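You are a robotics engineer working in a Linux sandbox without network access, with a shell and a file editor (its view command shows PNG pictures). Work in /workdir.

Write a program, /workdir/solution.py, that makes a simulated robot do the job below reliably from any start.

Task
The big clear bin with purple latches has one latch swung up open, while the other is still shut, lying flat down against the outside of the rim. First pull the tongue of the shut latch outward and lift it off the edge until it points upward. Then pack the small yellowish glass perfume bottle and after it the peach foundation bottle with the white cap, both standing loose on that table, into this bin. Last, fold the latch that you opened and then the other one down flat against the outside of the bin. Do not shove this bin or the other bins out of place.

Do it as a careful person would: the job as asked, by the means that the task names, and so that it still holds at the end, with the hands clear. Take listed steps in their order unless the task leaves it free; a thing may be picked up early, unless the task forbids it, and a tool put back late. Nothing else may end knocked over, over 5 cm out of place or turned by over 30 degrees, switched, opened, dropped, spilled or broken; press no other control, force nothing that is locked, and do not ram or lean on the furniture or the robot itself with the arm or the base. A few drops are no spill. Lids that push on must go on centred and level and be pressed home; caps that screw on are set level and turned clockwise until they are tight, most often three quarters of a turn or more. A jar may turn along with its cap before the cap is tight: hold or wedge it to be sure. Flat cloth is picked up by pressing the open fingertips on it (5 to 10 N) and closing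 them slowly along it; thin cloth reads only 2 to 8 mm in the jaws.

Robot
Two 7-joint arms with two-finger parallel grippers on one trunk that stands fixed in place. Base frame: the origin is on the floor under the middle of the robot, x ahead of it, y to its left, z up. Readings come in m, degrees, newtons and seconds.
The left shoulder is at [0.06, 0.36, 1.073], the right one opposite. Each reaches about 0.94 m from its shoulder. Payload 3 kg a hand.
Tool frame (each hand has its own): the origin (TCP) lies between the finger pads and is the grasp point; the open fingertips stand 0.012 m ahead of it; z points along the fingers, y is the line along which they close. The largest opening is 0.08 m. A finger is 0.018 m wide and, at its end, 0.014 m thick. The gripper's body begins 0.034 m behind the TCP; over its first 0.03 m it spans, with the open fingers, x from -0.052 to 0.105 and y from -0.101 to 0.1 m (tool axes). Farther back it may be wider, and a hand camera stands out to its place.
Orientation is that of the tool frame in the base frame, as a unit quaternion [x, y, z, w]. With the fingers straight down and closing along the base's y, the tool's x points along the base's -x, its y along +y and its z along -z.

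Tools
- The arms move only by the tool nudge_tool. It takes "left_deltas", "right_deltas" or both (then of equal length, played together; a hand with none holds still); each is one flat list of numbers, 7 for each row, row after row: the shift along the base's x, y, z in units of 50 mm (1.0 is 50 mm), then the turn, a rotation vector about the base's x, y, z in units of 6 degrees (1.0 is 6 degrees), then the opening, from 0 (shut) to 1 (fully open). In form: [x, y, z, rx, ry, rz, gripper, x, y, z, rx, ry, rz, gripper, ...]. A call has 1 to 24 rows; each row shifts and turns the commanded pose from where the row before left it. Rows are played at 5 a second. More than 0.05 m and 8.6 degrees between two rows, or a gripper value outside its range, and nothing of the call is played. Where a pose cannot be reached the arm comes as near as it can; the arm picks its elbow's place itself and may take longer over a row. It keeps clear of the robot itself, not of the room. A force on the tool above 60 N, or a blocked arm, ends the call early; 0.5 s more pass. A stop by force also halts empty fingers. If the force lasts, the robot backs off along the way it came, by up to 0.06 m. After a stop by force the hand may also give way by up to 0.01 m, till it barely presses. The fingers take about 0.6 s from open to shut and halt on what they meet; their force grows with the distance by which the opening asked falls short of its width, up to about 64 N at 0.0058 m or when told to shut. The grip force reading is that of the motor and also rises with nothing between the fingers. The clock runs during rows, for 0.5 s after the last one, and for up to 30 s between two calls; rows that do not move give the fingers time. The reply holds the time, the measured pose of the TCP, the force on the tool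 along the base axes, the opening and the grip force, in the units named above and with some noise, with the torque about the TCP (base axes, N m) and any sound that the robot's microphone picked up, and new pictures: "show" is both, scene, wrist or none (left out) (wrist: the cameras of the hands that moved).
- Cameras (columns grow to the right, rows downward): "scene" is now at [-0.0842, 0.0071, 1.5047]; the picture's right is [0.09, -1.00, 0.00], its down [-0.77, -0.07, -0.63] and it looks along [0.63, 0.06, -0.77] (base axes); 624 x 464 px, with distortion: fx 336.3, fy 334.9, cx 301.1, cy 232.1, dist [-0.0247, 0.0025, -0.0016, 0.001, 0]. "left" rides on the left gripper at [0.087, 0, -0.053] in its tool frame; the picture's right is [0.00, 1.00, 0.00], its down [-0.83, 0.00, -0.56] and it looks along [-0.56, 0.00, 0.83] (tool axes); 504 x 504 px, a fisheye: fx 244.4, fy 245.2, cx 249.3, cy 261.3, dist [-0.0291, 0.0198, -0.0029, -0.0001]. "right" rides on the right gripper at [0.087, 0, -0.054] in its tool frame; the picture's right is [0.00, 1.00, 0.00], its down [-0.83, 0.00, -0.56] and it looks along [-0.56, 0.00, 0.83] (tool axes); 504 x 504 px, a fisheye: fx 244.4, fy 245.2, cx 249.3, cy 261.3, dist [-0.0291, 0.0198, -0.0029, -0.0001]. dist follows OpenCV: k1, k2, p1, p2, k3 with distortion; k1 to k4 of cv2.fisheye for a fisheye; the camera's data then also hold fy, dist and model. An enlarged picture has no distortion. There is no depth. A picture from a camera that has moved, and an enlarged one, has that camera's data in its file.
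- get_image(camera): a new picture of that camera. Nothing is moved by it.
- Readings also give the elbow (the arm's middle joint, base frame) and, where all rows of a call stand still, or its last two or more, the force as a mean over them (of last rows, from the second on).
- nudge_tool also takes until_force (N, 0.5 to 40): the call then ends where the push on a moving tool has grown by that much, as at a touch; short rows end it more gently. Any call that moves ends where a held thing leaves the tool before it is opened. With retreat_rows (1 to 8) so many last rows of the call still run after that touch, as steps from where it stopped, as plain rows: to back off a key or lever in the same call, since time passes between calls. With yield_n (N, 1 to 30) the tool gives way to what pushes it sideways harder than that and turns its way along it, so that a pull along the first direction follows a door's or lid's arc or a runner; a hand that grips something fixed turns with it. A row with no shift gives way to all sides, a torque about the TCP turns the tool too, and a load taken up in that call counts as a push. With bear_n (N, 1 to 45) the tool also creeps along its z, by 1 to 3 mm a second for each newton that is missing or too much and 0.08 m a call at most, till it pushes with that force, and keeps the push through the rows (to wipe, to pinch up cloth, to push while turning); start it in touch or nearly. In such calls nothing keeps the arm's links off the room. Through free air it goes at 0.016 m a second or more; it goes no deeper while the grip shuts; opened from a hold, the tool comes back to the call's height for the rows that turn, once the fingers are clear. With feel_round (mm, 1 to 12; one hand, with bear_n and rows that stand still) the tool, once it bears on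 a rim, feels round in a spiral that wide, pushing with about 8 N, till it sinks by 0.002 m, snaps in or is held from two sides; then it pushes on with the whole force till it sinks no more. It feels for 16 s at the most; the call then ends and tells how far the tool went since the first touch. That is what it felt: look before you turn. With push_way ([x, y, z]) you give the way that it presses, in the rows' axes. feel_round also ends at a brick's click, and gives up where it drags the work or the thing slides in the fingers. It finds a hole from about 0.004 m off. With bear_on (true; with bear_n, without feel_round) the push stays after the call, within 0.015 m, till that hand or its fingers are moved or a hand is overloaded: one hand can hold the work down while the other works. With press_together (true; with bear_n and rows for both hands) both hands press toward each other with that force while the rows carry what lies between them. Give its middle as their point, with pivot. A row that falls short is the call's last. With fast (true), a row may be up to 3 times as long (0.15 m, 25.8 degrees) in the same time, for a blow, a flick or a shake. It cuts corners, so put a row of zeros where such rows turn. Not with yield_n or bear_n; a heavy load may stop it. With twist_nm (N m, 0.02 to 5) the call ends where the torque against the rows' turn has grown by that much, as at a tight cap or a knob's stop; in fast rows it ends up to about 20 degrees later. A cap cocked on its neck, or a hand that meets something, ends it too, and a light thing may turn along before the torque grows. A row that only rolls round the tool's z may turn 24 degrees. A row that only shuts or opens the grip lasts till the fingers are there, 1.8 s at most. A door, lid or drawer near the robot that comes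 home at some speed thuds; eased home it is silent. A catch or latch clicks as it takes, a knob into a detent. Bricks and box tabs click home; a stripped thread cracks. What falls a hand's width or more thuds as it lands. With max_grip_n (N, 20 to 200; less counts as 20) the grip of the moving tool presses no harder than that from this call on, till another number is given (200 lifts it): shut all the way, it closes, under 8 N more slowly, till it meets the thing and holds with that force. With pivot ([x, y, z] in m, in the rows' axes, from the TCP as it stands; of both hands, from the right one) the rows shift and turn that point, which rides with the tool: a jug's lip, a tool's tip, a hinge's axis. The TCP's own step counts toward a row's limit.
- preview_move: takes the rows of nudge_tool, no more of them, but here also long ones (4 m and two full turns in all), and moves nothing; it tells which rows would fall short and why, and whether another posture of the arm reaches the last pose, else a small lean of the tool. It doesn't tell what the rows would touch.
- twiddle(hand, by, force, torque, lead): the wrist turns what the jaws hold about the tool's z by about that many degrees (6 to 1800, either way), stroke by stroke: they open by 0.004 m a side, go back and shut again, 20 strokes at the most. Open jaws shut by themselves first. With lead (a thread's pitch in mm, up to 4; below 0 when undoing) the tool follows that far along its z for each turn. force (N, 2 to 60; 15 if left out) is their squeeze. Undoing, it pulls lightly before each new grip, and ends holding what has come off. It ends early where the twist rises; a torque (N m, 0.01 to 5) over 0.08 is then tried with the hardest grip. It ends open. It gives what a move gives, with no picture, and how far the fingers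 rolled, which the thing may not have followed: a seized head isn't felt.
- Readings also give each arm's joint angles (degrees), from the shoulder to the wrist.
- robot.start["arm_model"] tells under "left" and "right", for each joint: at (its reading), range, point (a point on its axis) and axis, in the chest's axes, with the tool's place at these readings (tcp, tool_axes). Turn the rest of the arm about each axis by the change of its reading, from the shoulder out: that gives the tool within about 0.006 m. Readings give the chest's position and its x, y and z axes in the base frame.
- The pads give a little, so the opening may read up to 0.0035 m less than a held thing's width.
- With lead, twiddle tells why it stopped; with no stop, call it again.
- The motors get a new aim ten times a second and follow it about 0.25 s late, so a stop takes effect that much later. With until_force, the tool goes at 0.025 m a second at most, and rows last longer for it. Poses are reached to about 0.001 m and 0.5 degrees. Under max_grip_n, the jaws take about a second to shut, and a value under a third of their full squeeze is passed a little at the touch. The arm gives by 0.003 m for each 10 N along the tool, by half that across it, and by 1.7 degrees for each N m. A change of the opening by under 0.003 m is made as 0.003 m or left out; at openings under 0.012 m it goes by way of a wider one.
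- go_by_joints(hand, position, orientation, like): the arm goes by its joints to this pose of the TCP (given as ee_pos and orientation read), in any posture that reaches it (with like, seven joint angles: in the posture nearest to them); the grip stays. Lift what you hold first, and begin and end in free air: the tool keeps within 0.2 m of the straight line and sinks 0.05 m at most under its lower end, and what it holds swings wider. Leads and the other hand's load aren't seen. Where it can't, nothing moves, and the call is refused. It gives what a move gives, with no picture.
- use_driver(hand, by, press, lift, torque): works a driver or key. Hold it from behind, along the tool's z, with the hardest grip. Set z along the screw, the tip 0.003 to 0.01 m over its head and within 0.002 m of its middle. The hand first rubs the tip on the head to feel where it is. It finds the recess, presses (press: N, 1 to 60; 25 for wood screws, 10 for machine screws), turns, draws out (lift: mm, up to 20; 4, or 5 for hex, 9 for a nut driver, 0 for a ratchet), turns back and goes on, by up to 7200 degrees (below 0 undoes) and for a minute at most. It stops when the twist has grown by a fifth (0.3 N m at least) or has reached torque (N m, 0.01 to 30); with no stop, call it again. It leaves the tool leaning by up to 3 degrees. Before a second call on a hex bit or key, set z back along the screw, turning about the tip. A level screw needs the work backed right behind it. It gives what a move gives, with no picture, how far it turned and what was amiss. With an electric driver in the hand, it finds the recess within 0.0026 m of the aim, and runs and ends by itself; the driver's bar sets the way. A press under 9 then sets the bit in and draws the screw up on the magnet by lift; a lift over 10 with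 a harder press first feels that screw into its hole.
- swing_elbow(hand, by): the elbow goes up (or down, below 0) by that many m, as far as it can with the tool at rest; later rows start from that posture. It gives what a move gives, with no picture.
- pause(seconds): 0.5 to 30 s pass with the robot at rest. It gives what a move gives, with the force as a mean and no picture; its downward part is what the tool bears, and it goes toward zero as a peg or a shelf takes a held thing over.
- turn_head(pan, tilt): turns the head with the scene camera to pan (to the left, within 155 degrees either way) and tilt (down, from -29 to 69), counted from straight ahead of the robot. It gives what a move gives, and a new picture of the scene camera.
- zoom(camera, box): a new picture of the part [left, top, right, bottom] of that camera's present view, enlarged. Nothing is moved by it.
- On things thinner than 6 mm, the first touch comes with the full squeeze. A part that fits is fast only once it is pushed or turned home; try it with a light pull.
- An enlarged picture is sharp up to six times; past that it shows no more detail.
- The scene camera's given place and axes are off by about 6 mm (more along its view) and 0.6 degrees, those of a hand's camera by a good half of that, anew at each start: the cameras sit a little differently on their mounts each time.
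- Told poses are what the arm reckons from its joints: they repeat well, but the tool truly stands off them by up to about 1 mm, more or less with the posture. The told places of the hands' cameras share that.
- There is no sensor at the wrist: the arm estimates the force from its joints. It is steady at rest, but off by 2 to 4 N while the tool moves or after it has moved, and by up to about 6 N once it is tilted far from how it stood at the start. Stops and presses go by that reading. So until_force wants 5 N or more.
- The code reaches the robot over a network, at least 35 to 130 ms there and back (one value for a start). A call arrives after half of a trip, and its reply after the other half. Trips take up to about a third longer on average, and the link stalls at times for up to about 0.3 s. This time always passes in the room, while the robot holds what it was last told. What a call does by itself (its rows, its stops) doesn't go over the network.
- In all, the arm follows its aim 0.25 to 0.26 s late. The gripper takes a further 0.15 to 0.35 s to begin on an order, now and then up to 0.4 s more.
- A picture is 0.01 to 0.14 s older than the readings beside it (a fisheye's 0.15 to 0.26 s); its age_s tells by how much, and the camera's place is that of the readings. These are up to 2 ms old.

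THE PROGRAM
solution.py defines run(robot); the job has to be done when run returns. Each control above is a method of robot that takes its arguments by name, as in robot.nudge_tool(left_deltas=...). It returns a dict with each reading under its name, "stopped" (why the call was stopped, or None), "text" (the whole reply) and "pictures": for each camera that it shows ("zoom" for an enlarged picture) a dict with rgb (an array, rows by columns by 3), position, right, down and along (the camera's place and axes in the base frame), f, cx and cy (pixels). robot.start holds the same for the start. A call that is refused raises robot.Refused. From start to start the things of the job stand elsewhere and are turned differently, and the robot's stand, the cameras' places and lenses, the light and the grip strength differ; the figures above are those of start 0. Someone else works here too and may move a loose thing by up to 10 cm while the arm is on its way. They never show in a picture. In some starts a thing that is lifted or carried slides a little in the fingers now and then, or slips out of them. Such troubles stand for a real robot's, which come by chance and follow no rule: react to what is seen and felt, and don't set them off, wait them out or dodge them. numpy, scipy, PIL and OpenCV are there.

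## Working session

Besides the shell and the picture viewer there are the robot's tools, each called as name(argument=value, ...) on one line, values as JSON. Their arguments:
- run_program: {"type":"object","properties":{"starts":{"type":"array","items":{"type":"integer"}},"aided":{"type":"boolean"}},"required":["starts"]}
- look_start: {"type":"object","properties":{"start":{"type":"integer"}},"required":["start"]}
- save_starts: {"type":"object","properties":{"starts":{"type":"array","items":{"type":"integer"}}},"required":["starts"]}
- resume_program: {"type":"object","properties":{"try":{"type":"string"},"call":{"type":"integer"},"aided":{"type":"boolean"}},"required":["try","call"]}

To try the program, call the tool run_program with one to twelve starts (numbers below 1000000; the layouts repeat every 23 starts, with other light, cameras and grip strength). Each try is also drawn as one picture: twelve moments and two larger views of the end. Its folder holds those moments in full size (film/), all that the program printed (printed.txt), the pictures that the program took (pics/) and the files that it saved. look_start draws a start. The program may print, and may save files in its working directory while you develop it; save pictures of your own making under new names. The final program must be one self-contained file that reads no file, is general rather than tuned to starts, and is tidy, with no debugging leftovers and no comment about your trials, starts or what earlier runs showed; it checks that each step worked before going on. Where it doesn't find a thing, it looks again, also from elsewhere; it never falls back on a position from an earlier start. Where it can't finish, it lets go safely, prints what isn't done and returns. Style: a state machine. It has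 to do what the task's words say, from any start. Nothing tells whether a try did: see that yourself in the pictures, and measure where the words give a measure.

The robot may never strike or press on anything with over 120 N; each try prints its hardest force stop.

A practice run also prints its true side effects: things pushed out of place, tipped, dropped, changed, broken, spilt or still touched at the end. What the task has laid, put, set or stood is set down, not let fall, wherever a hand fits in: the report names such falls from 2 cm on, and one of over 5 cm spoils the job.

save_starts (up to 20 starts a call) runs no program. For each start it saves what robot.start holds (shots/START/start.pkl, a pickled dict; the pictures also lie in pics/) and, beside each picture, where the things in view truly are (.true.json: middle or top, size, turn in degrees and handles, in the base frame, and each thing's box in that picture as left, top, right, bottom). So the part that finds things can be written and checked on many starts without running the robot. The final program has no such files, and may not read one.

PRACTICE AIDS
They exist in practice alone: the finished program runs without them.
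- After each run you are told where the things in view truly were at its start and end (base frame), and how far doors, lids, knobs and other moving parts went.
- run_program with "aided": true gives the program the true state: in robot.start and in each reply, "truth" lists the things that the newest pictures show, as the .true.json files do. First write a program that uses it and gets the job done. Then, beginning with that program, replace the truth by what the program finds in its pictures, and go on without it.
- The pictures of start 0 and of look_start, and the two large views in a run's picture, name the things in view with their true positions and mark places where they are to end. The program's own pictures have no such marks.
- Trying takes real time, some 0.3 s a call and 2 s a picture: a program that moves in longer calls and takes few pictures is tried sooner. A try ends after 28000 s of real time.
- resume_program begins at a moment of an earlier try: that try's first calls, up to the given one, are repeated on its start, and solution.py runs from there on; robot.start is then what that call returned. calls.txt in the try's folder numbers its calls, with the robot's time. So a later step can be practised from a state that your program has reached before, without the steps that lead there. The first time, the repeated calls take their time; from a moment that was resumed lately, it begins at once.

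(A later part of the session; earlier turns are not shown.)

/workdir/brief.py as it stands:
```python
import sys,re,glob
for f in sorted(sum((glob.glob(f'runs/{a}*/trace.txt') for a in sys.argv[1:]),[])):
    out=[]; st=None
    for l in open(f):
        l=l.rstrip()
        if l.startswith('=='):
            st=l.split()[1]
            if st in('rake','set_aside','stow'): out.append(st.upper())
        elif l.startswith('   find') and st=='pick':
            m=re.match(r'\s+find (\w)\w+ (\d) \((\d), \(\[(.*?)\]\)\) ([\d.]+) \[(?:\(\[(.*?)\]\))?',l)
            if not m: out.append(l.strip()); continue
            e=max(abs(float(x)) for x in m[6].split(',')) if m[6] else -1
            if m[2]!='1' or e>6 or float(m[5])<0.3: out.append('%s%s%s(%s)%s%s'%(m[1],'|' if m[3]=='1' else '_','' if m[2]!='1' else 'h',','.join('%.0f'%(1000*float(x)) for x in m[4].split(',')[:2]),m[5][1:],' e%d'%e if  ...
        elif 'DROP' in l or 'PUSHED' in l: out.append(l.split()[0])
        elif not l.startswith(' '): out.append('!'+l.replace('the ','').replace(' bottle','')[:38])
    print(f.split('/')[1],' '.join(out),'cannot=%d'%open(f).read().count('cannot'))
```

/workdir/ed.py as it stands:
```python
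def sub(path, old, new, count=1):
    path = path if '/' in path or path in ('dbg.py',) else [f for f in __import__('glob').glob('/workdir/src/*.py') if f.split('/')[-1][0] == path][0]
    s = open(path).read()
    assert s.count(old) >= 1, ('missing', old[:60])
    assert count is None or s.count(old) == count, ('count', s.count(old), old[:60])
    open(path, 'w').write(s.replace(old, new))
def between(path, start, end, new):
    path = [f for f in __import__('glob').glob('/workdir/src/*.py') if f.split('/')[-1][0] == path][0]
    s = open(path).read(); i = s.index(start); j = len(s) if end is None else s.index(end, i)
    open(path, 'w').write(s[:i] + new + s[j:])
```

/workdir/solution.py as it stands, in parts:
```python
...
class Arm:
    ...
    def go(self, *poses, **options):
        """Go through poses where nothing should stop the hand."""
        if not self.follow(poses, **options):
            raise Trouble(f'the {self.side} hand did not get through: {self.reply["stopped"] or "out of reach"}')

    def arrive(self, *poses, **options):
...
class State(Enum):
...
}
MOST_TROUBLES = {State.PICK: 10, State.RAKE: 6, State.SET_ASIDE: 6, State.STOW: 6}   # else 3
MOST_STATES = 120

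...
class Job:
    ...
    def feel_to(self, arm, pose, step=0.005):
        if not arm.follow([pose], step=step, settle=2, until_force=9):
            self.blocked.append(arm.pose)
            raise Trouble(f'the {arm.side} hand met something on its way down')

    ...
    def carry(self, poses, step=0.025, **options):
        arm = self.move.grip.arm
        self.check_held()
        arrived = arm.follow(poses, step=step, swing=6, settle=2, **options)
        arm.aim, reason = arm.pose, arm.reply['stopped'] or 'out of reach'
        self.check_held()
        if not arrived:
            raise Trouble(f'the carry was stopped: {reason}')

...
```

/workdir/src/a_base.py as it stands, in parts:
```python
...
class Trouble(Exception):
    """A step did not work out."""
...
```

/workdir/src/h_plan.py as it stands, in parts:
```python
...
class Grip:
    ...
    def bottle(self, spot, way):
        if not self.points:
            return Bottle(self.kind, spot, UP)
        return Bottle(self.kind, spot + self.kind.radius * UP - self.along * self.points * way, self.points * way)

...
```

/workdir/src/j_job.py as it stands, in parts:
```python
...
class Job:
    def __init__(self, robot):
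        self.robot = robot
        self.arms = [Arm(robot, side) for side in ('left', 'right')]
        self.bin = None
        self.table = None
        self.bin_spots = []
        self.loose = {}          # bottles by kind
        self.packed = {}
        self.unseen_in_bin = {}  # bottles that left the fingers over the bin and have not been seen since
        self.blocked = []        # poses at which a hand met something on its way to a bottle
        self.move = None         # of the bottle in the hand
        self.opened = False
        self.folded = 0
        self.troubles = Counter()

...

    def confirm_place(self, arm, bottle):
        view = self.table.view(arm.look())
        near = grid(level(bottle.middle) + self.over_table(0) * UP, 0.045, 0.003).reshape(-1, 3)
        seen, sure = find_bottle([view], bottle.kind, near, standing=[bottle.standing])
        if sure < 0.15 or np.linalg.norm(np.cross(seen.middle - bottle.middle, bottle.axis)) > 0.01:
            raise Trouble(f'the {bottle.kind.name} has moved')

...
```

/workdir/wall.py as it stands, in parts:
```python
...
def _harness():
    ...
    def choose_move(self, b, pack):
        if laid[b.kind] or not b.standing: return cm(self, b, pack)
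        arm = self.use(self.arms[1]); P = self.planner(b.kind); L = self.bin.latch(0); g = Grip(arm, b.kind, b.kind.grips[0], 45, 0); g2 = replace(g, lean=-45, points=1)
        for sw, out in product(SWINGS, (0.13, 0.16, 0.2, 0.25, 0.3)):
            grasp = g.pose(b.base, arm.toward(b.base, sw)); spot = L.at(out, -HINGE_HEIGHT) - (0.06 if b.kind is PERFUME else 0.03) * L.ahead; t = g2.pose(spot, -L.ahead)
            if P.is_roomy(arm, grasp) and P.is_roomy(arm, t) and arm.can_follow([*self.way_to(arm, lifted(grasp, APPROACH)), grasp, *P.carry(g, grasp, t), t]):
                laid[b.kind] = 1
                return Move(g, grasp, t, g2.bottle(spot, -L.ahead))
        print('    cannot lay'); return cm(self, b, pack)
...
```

run_program(starts=[25,28,36,39], aided=true)

```text
start 25: the program ran to its end; ended at 533 s after 401 calls; force stops 0; side effects: perfume bottle was dropped, not set down; slim perfume bottle was let fall 15 cm into its place; picture: runs/031_start25/film.png
truly, at the start (base frame, m): purple bin latch middle [0.502, -0.426, 0.917], turned to 0.0 degrees (shut 0.0, open 180.0); slim perfume bottle middle [0.391, -0.733, 0.794], turned -149.0 degrees; brow kit bin middle [0.645, -0.305, 0.839], turned -50.0 degrees; peach foundation bottle middle [0.252, -0.696, 0.808], turned -75.0 degrees; purple bin latch middle [0.789, -0.184, 0.934], turned to 180.0 degrees (shut 0.0, open 180.0); navy brow kit middle [0.594, -0.39, 0.831], turned 58.0 degrees; mascara bag middle [0.547, -0.319, 0.807], turned 37.0 degrees
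truly, at the end (base frame, m): purple bin latch middle [0.502, -0.427, 0.917], turned to 0.0 degrees (shut 0.0, open 180.0); slim perfume bottle middle [0.62, -0.441, 0.876], turned -101.0 degrees; brow kit bin middle [0.646, -0.305, 0.839], turned -50.0 degrees; peach foundation bottle middle [0.706, -0.29, 0.86], turned 21.0 degrees; purple bin latch middle [0.789, -0.184, 0.934], turned to 180.0 degrees (shut 0.0, open 180.0)
truly, parts that move: purple bin latch turns from 0 (shut) to 180 (open) degrees: 0 at the start, 0 to 0 on the way, 0 at the end; purple bin latch turns from 0 (shut) to 180 (open) degrees: 180 at the start, 180 to 180 on the way, 180 at the end; purple bin latch turns from 0 (shut) to 180 (open) degrees: 0 at the start, 0 to 0 on the way, 0 at the end; purple bin latch turns from 0 (shut) to 180 (open) degrees: 180 at the start, 180 to 180 on the way, 180 at the end
STOW: the perfume bottle is not in the fingers
STOW: the foundation bottle is not in the fingers
SET_ASIDE: the foundation bottle is not in the fingers
SET_ASIDE: the foundation bottle is not in the fingers
Done.

start 28: the program ran to its end; ended at 412 s after 311 calls; force stops 0; side effects: perfume bottle was dropped, not set down; foundations found was dropped, not set down; slim perfume bottle was let fall 17 cm into its place; peach foundation bottle was let fall 19 cm into its place; picture: runs/031_start28/film.png
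truly, at the start (base frame, m): purple bin latch middle [0.726, 0.125, 0.91], turned to 0.0 degrees (shut 0.0, open 180.0); slim perfume bottle middle [0.792, -0.259, 0.786], turned -115.0 degrees; brow kit bin middle [0.71, 0.313, 0.831], turned 5.0 degrees; peach foundation bottle middle [0.833, -0.166, 0.8], turned 17.0 degrees; purple bin latch middle [0.694, 0.5, 0.927], turned to 180.0 degrees (shut 0.0, open 180.0)
truly, at the end (base frame, m): purple bin latch middle [0.726, 0.125, 0.91], turned to 0.0 degrees (shut 0.0, open 180.0); slim perfume bottle middle [0.669, 0.157, 0.833], turned -88.0 degrees; brow kit bin middle [0.71, 0.312, 0.831], turned 5.0 degrees; peach foundation bottle middle [0.694, 0.21, 0.835], turned 58.0 degrees; purple bin latch middle [0.694, 0.499, 0.927], turned to 180.0 degrees (shut 0.0, open 180.0); wand concealer bag middle [0.488, 0.784, 0.899], turned -19.0 degrees; wand concealer bag middle [0.328, 0.752, 0.836], turned 168.0 degrees; wand concealer bag middle [0.362, 0.856, 0.892], turned 3.0 degrees; wand concealer bag middle [0.452, 0.761, 0.843], turned 4.0 degrees; wand concealer bag middle [0.333, 0.877, 0.858], turned 180.0 degrees
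truly, parts that move: purple bin latch turns from 0 (shut) to 180 (open) degrees: 0 at the start, 0 to 0 on the way, 0 at the end; purple bin latch turns from 0 (shut) to 180 (open) degrees: 180 at the start, 180 to 180 on the way, 180 at the end; purple bin latch turns from 0 (shut) to 180 (open) degrees: 180 at the start, 180 to 180 on the way, 180 at the end
STOW: the perfume bottle is not in the fingers
STOW: the foundation bottle is not in the fingers
Done.

start 36: the program ran to its end; ended at 385 s after 297 calls; force stops 0; side effects: none; picture: runs/031_start36/film.png
truly, at the start (base frame, m): purple bin latch middle [0.691, 0.099, 0.916], turned to 0.0 degrees (shut 0.0, open 180.0); slim perfume bottle middle [0.718, 0.003, 0.793], turned 134.0 degrees; brow kit bin middle [0.674, 0.287, 0.838], turned 5.0 degrees; peach foundation bottle middle [0.547, -0.059, 0.807], turned 6.0 degrees; purple bin latch middle [0.657, 0.474, 0.933], turned to 180.0 degrees (shut 0.0, open 180.0)
truly, at the end (base frame, m): purple bin latch middle [0.691, 0.099, 0.916], turned to 0.0 degrees (shut 0.0, open 180.0); slim perfume bottle middle [0.699, 0.342, 0.845], turned 56.0 degrees; brow kit bin middle [0.674, 0.287, 0.838], turned 5.0 degrees; peach foundation bottle middle [0.685, 0.187, 0.841], turned 154.0 degrees; purple bin latch middle [0.657, 0.474, 0.933], turned to 180.0 degrees (shut 0.0, open 180.0); wand concealer bag middle [0.449, 0.757, 0.905], turned -19.0 degrees; wand concealer bag middle [0.322, 0.828, 0.898], turned 4.0 degrees; wand concealer bag middle [0.29, 0.724, 0.843], turned 168.0 degrees; wand concealer bag middle [0.414, 0.734, 0.849], turned 4.0 degrees; wand concealer bag middle [0.293, 0.849, 0.864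], turned 180.0 degrees; wand concealer bag middle [0.442, 0.851, 0.888], turned -145.0 degrees; wand concealer bag middle [0.026, 0.757, 0.917], turned 19.0 degrees; lip balm bag middle [0.388, 0.739, 0.811], turned 100.0 degrees
truly, parts that move: purple bin latch turns from 0 (shut) to 180 (open) degrees: 0 at the start, 0 to 0 on the way, 0 at the end; purple bin latch turns from 0 (shut) to 180 (open) degrees: 180 at the start, 180 to 180 on the way, 180 at the end
STOW: the perfume bottle is not in the fingers
STOW: the foundation bottle is not in the fingers
Done.

start 39: the program ran to its end; ended at 640 s after 429 calls; force stops 0; side effects: perfume bottle was dropped, not set down; slim perfume bottle was let fall 14 cm into its place; picture: runs/031_start39/film.png
truly, at the start (base frame, m): purple bin latch middle [0.693, 0.134, 0.909], turned to 0.0 degrees (shut 0.0, open 180.0); slim perfume bottle middle [0.61, -0.303, 0.786], turned 156.0 degrees; brow kit bin middle [0.682, 0.322, 0.831], turned 3.0 degrees; peach foundation bottle middle [0.562, -0.211, 0.8], turned 1.0 degrees; purple bin latch middle [0.67, 0.509, 0.926], turned to 180.0 degrees (shut 0.0, open 180.0)
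truly, at the end (base frame, m): purple bin latch middle [0.693, 0.134, 0.909], turned to 0.0 degrees (shut 0.0, open 180.0); slim perfume bottle middle [0.703, 0.256, 0.874], turned -123.0 degrees; brow kit bin middle [0.682, 0.322, 0.831], turned 3.0 degrees; peach foundation bottle middle [0.708, 0.378, 0.852], turned 123.0 degrees; purple bin latch middle [0.671, 0.509, 0.926], turned to 180.0 degrees (shut 0.0, open 180.0); wand concealer bag middle [0.471, 0.798, 0.898], turned -21.0 degrees; wand concealer bag middle [0.311, 0.77, 0.835], turned 167.0 degrees; wand concealer bag middle [0.347, 0.873, 0.891], turned 2.0 degrees; wand concealer bag middle [0.435, 0.776, 0.842], turned 3.0 degrees
truly, parts that move: purple bin latch turns from 0 (shut) to 180 (open) degrees: 0 at the start, 0 to 0 on the way, 0 at the end; purple bin latch turns from 0 (shut) to 180 (open) degrees: 180 at the start, 180 to 180 on the way, 180 at the end; purple bin latch turns from 0 (shut) to 180 (open) degrees: 180 at the start, 180 to 180 on the way, 180 at the end
STOW: the perfume bottle is not in the fingers
STOW: the foundation bottle is not in the fingers
Done.
```

```bash
cd /workdir && python brief.py 031; for s in 25 28 36 39; do echo $s; grep "find \|== check\|== surv" runs/031_start$s/trace.txt | sed -E 's/ +find (.)... . \(([01]), \(\[[^]]*\]\)\) 0(\.[0-9]+) .*/\1\2\3/; s/== (.)[a-z_]+ t=[0-9]+/\U\1/' | tr '\n' ' '; echo; done
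```

```text
031_start25 p|(391,-734).82 DROP !STOW: perfume is not in fingers f|(252,-697).86 !STOW: foundation is not in fingers f_(268,-716).69 SET_ASIDE !SET_ASIDE: foundation is not in finger f_(260,-720).66 f_h(273,-732).30 e13 SET_ASIDE !SET_ASIDE: foundation is not in finger f_(260,-723).69 SET_ASIDE f_(427,-560).82 SET_ASIDE f|(449,-622).75 STOW !Done. cannot=3
031_start28 p|(793,-260).64 SET_ASIDE p|(711,-47).50 DROP !STOW: perfume is not in fingers f|(835,-168).80 SET_ASIDE f|(709,-47).64 DROP !STOW: foundation is not in fingers !Done. cannot=0
031_start36 p|(718,2).88 !STOW: perfume is not in fingers p|(717,12).86 STOW f|(547,-60).89 DROP !STOW: foundation is not in fingers !Done. cannot=0
031_start39 p|(611,-302).84 SET_ASIDE p|(689,-57).85 DROP !STOW: perfume is not in fingers f|(561,-210).87 DROP !STOW: foundation is not in fingers f_(734,60).73 RAKE f_(703,2).65 f_h(669,20).28 e36 SET_ASIDE f_(708,-43).63 SET_ASIDE f|(670,-38).78 STOW !Done. cannot=6
25
S p1.64 f1.87 p1.82 p1.83 C p1.27 p1.02 p1.12 p1.42 S f1.81 f1.86 f1.82 S f0.72 f0.69 f0.53 S f0.75 f0.66 f0.30 S f0.75 f0.69 f0.57 f0.82 f0.78 f1.75 f1.69 C f1.45 f1.07 f1.27 f1.21 
28
S p1.57 f1.78 p1.64 p1.86 p1.50 p1.75 C p0.29 p0.17 p0.19 p0.37 S f1.76 f1.80 f1.78 f1.64 f1.75 C f1.28 f1.11 f1.23 f0.69 
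36
S p1.84 f1.89 p1.88 p1.83 S p1.85 f1.87 p1.86 p1.84 C p1.60 p0.21 p1.41 p1.40 S f1.87 f1.89 f1.68 C f0.35 f1.09 f0.25 f0.68 
39
S p1.79 f1.80 p1.84 p1.87 p1.85 p1.88 C p1.18 p0.14 p0.17 p1.43 S f1.81 f1.87 f1.74 S f0.55 f0.73 f0.68 f0.65 f0.28 f0.63 f0.75 f1.78 f1.82 C f1.65 f1.15 f1.36 f1.32 
```

```bash
cd /workdir && grep -B4 "foundation bottle is not" runs/031_start25/trace.txt | cut -c1-165 | grep -v "^==\|find"; python - <<'EOF'
from ed import *
sub('j','''    def confirm_place(self, arm, bottle):
        view =''','''    def confirm_place(self, arm, bottle):
        """Glance at the bottle from over it; not twice, if a closer look has shown it to be where it was."""
        if any(np.linalg.norm(bottle.middle - place) < 0.006 for place in self.doubted):
            return
        view =''')
sub('j','''            raise Trouble(f'the {bottle.kind.name} has moved')''','''            self.doubted.append(bottle.middle)
            raise Trouble(f'the {bottle.kind.name} seems to have moved')''')
sub('j','''        self.move = None         # of''','''        self.doubted = []        # places at which a glance did not find a bottle again
        self.move = None         # of''')
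EOF
```

```text
    right True [ 0.252 -0.697  0.85 ] to [ 0.252 -0.697  0.849] lean 0 w 60.0 [-0.6  0.1  0.2] tq 0.25 g 0 None 
    right True [ 0.252 -0.697  0.85 ] to [ 0.252 -0.697  0.849] lean 0 w 35.7 [-0.5  0.2  0.6] tq 0.25 g 33 None 
    right False [ 0.252 -0.696  0.941] to [ 0.574 -0.409  1.089] lean 0 w 30.0 [ 0.4 -0.6 -0.6] tq 0.16 g 0 stopped in row 5 (right hand): the held thing left the to
STOW: the foundation bottle is not in the fingers
--
    right True [ 0.268 -0.716  0.769] to [ 0.268 -0.716  0.768] lean 20 w 60.0 [-1.5 -0.1  0.5] tq 0.13 g 0 None 
    right True [ 0.268 -0.716  0.769] to [ 0.268 -0.716  0.768] lean 20 w 33.4 [-1.4  0.   0.5] tq 0.15 g 32 None 
    right False [ 0.281 -0.704  0.848] to [ 0.426 -0.558  0.849] lean 17 w 20.9 [-0.2 -0.6 -0.7] tq 0.18 g 0 stopped in row 6 (right hand): the held thing left the t
SET_ASIDE: the foundation bottle is not in the fingers
--
    right True [ 0.26  -0.72   0.769] to [ 0.26  -0.72   0.768] lean 20 w 60.0 [ 0.  -0.1  0.2] tq 0.15 g 0 None 
    right True [ 0.26  -0.72   0.769] to [ 0.26  -0.72   0.768] lean 20 w 33.4 [ 0.4 -0.3  0.5] tq 0.13 g 30 None 
    right False [ 0.26  -0.72   0.859] to [ 0.426 -0.558  0.869] lean 20 w 8.0 [-0.7  0.3 -1.2] tq 0.09 g 0 stopped in row 4 (right hand): the held thing left the to
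SET_ASIDE: the foundation bottle is not in the fingers
```

```bash
cd /workdir && python - <<'EOF'
from ed import *
sub('j','{State.PICK: 10, State.RAKE: 6, State.SET_ASIDE: 6, State.STOW: 6}   # else 3','{State.PICK: 12, State.RAKE: 6, State.SET_ASIDE: 10, State.STOW: 10}   # else 3')
sub('j','MOST_STATES = 120','MOST_STATES = 160')
EOF
sed -i 's/if laid\[b.kind\] or not b.standing:/if laid[b.kind] or not b.standing or b.kind is PERFUME:/' wall.py; cat src/*.py dbg.py wall.py > solution.py
```

```text
(no output)
```

run_program(starts=[33,38], aided=true)

```text
start 33: the program ran to its end; ended at 606 s after 410 calls; force stops 0; side effects: none; picture: runs/032_start33/film.png
truly, at the start (base frame, m): purple bin latch middle [0.642, 0.02, 0.899], turned to 0.0 degrees (shut 0.0, open 180.0); slim perfume bottle middle [0.709, -0.191, 0.775], turned -105.0 degrees; brow kit bin middle [0.636, 0.208, 0.82], turned 2.0 degrees; peach foundation bottle middle [0.587, -0.37, 0.789], turned -44.0 degrees; purple bin latch middle [0.63, 0.396, 0.916], turned to 180.0 degrees (shut 0.0, open 180.0); cream brow kit middle [0.594, 0.271, 0.776], turned 109.0 degrees; cream brow kit middle [0.665, 0.263, 0.776], turned 113.0 degrees; mascara bag middle [0.579, 0.289, 0.752], turned 92.0 degrees; navy brow kit middle [0.67, 0.114, 0.812], turned 110.0 degrees; mascara bag middle [0.586, 0.123, 0.788], turned 89.0 degrees; mascara bag middle [0.688, 0.293, 0.752], turned 93.0 degrees; mascara bag middle [0.692, 0.125, 0.788], turned 92.0 degrees; mascara bag middle [0.584, 0.124, 0.752], turned 91.0 degrees; silver mascara middle [0.892, 0.368, 0.851], turned 16.0 degrees; mascara bag middle [0.693, 0.126, 0.752], turned 92.0 degrees
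truly, at the end (base frame, m): purple bin latch middle [0.642, 0.029, 0.899], turned to 0.0 degrees (shut 0.0, open 180.0); slim perfume bottle middle [0.659, 0.271, 0.827], turned -29.0 degrees; brow kit bin middle [0.635, 0.217, 0.82], turned 2.0 degrees; peach foundation bottle middle [0.593, 0.27, 0.841], turned 52.0 degrees; purple bin latch middle [0.628, 0.405, 0.916], turned to 180.0 degrees (shut 0.0, open 180.0); wand concealer bag middle [0.442, 0.795, 0.881], turned -5.0 degrees; wand concealer bag middle [0.394, 0.697, 0.825], turned 159.0 degrees; wand concealer bag middle [0.556, 0.706, 0.888], turned -28.0 degrees; wand concealer bag middle [0.417, 0.82, 0.847], turned 171.0 degrees; lip balm bag middle [0.253, 0.657, 0.777], turned 177.0 degrees
truly, parts that move: purple bin latch turns from 0 (shut) to 180 (open) degrees: 0 at the start, 0 to 0 on the way, 0 at the end; purple bin latch turns from 0 (shut) to 180 (open) degrees: 180 at the start, 180 to 180 on the way, 180 at the end; purple bin latch turns from 0 (shut) to 180 (open) degrees: 0 at the start, 0 to 0 on the way, 0 at the end; purple bin latch turns from 0 (shut) to 180 (open) degrees: 180 at the start, 180 to 180 on the way, 180 at the end
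SET_ASIDE: the foundation bottle is not in the fingers
PICK: the right hand met something on its way down
Done.

start 38: the program ran to its end; ended at 589 s after 382 calls; force stops 0; side effects: none; picture: runs/032_start38/film.png
truly, at the start (base frame, m): purple bin latch middle [0.654, 0.014, 0.911], turned to 0.0 degrees (shut 0.0, open 180.0); slim perfume bottle middle [0.564, -0.407, 0.787], turned -80.0 degrees; brow kit bin middle [0.67, 0.201, 0.832], turned -5.0 degrees; peach foundation bottle middle [0.765, -0.323, 0.801], turned -171.0 degrees; purple bin latch middle [0.685, 0.388, 0.928], turned to 180.0 degrees (shut 0.0, open 180.0); cream brow kit middle [0.635, 0.269, 0.788], turned 103.0 degrees; cream brow kit middle [0.704, 0.253, 0.788], turned 107.0 degrees; navy brow kit middle [0.693, 0.104, 0.824], turned 103.0 degrees; mascara bag middle [0.61, 0.122, 0.8], turned 82.0 degrees; mascara bag middle [0.622, 0.288, 0.764], turned 86.0 degrees; mascara bag middle [0.716, 0.112, 0.8], turned 86.0 degrees; mascara bag middle [0.731, 0.28, 0.764], turned 86.0 degrees; mascara bag middle [0.609, 0.124, 0.764], turned 85.0 degrees; silver mascara middle [0.927, 0.359, 0.863], turned 16.0 degrees
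truly, at the end (base frame, m): purple bin latch middle [0.657, 0.025, 0.911], turned to 0.0 degrees (shut 0.0, open 180.0); slim perfume bottle middle [0.705, 0.263, 0.839], turned -24.0 degrees; brow kit bin middle [0.671, 0.213, 0.832], turned -4.0 degrees; peach foundation bottle middle [0.635, 0.266, 0.853], turned -99.0 degrees; purple bin latch middle [0.684, 0.4, 0.928], turned to 180.0 degrees (shut 0.0, open 180.0); wand concealer bag middle [0.474, 0.784, 0.893], turned -5.0 degrees; wand concealer bag middle [0.426, 0.686, 0.837], turned 160.0 degrees; lip balm bag middle [0.286, 0.644, 0.79], turned 177.0 degrees; wand concealer bag middle [0.448, 0.809, 0.859], turned 172.0 degrees; wand concealer bag middle [0.331, 0.725, 0.797], turned -52.0 degrees; wand concealer bag middle [0.292, 0.718, 0.794], turned -92.0 degrees; wand concealer bag middle [0.588, 0.695, 0.9], turned -27.0 degrees; lip balm bag middle [0.219, 0.662, 0.791], turned -52.0 degrees
truly, parts that move: purple bin latch turns from 0 (shut) to 180 (open) degrees: 0 at the start, 0 to 0 on the way, 0 at the end; purple bin latch turns from 0 (shut) to 180 (open) degrees: 180 at the start, 180 to 180 on the way, 180 at the end; purple bin latch turns from 0 (shut) to 180 (open) degrees: 0 at the start, 0 to 0 on the way, 0 at the end; purple bin latch turns from 0 (shut) to 180 (open) degrees: 180 at the start, 180 to 180 on the way, 180 at the end; purple bin latch turns from 0 (shut) to 180 (open) degrees: 0 at the start, 0 to 0 on the way, 0 at the end; purple bin latch turns from 0 (shut) to 180 (open) degrees: 180 at the start, 180 to 180 on the way, 180 at the end; purple bin latch turns from 0 (shut) to 180 (open) degrees: 0 at the start, 0 to 0 on the way, 0 at the end; purple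 bin latch turns from 0 (shut) to 180 (open) degrees: 180 at the start, 180 to 180 on the way, 180 at the end
Done.
```

```bash
cd /workdir && python brief.py 032
```

```text
032_start33 p|(709,-191).82 STOW f|(588,-371).84 SET_ASIDE PUSHED f_(651,29).73 RAKE f_(656,-41).88 RAKE f_(662,-100).88 SET_ASIDE !SET_ASIDE: foundation is not in finger f_(636,-104).72 !PICK: right hand met something on its  f_(636,-104).75 SET_ASIDE f|(652,-131).78 STOW !Done. cannot=10
032_start38 p|(564,-406).90 SET_ASIDE p|(675,-117).88 STOW f|(765,-322).85 SET_ASIDE PUSHED f_(667,24).80 RAKE f_(662,-44).81 RAKE f_(658,-108).91 SET_ASIDE f_(737,-336).80 SET_ASIDE f|(676,-113).79 STOW !Done. cannot=2
```

```bash
cd /workdir && grep -B7 -A9 "met some" runs/032_start33/trace.txt | sed 's/np.float64//g' | cut -c1-175 | grep -v "find\|==" ; n=$(grep -n "out of reach\|fell short\|falls short" runs/032_start33/calls.txt | head -3); echo "$n" | cut -c1-300; head -3 runs/032_start33/calls.txt | cut -c1-200
```

```text
    cannot left [ 0.595 -0.102  0.749] [(0.274), (0.325), (0.15), (0.136), (0.123)]
    cannot left [ 0.595 -0.102  0.749] [(0.274), (0.325), (0.15), (0.136), (0.123)]
    cannot left [ 0.595 -0.102  0.749] [(0.274), (0.325), (0.15), (0.136), (0.123)]
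    right False [ 0.596 -0.102  0.86 ] to [ 0.595 -0.102  0.799] lean 45 w 59.5 [ 0.1 -2.   0.9] tq 0.30 g 0 None 
PICK: the right hand met something on its way down
    cannot left [ 0.595 -0.102  0.749] [(0.274), (0.325), (0.197), (0.173), (0.157)]
    cannot left [ 0.595 -0.102  0.749] [(0.274), (0.325), (0.197), (0.173), (0.157)]
    cannot left [ 0.595 -0.102  0.749] [(0.274), (0.325), (0.197), (0.173), (0.157)]
    right True [ 0.596 -0.101  0.799] to [ 0.595 -0.102  0.799] lean 45 w 59.5 [-0.6 -2.2  2.3] tq 0.43 g 0 None 

1 3.8 s nudge_tool
2 3.9 s preview_move
3 4.6 s nudge_tool
```

```bash
cd /workdir && python - <<'EOF'
from ed import *
sub('g','''            raise Trouble(f'the {self.side} hand did not get through: {self.reply["stopped"] or "out of reach"}')
''','''            raise self.stoppage()

    def stoppage(self):
        return Trouble(f'the {self.side} hand did not get through: {self.reply["stopped"] or "out of reach"}')
''')
sub('j',"raise Trouble(f'the {arm.side} hand met something on its way down')","raise arm.stoppage()")
sub('j','''        arm.aim, reason = arm.pose, arm.reply['stopped'] or 'out of reach'
''','''        arm.aim, stoppage = arm.pose, arm.stoppage()
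''')
sub('j',"raise Trouble(f'the carry was stopped: {reason}')","raise stoppage")
EOF
cat src/*.py dbg.py > solution.py; cp -r src src_v4
```

```text
(no output)
```

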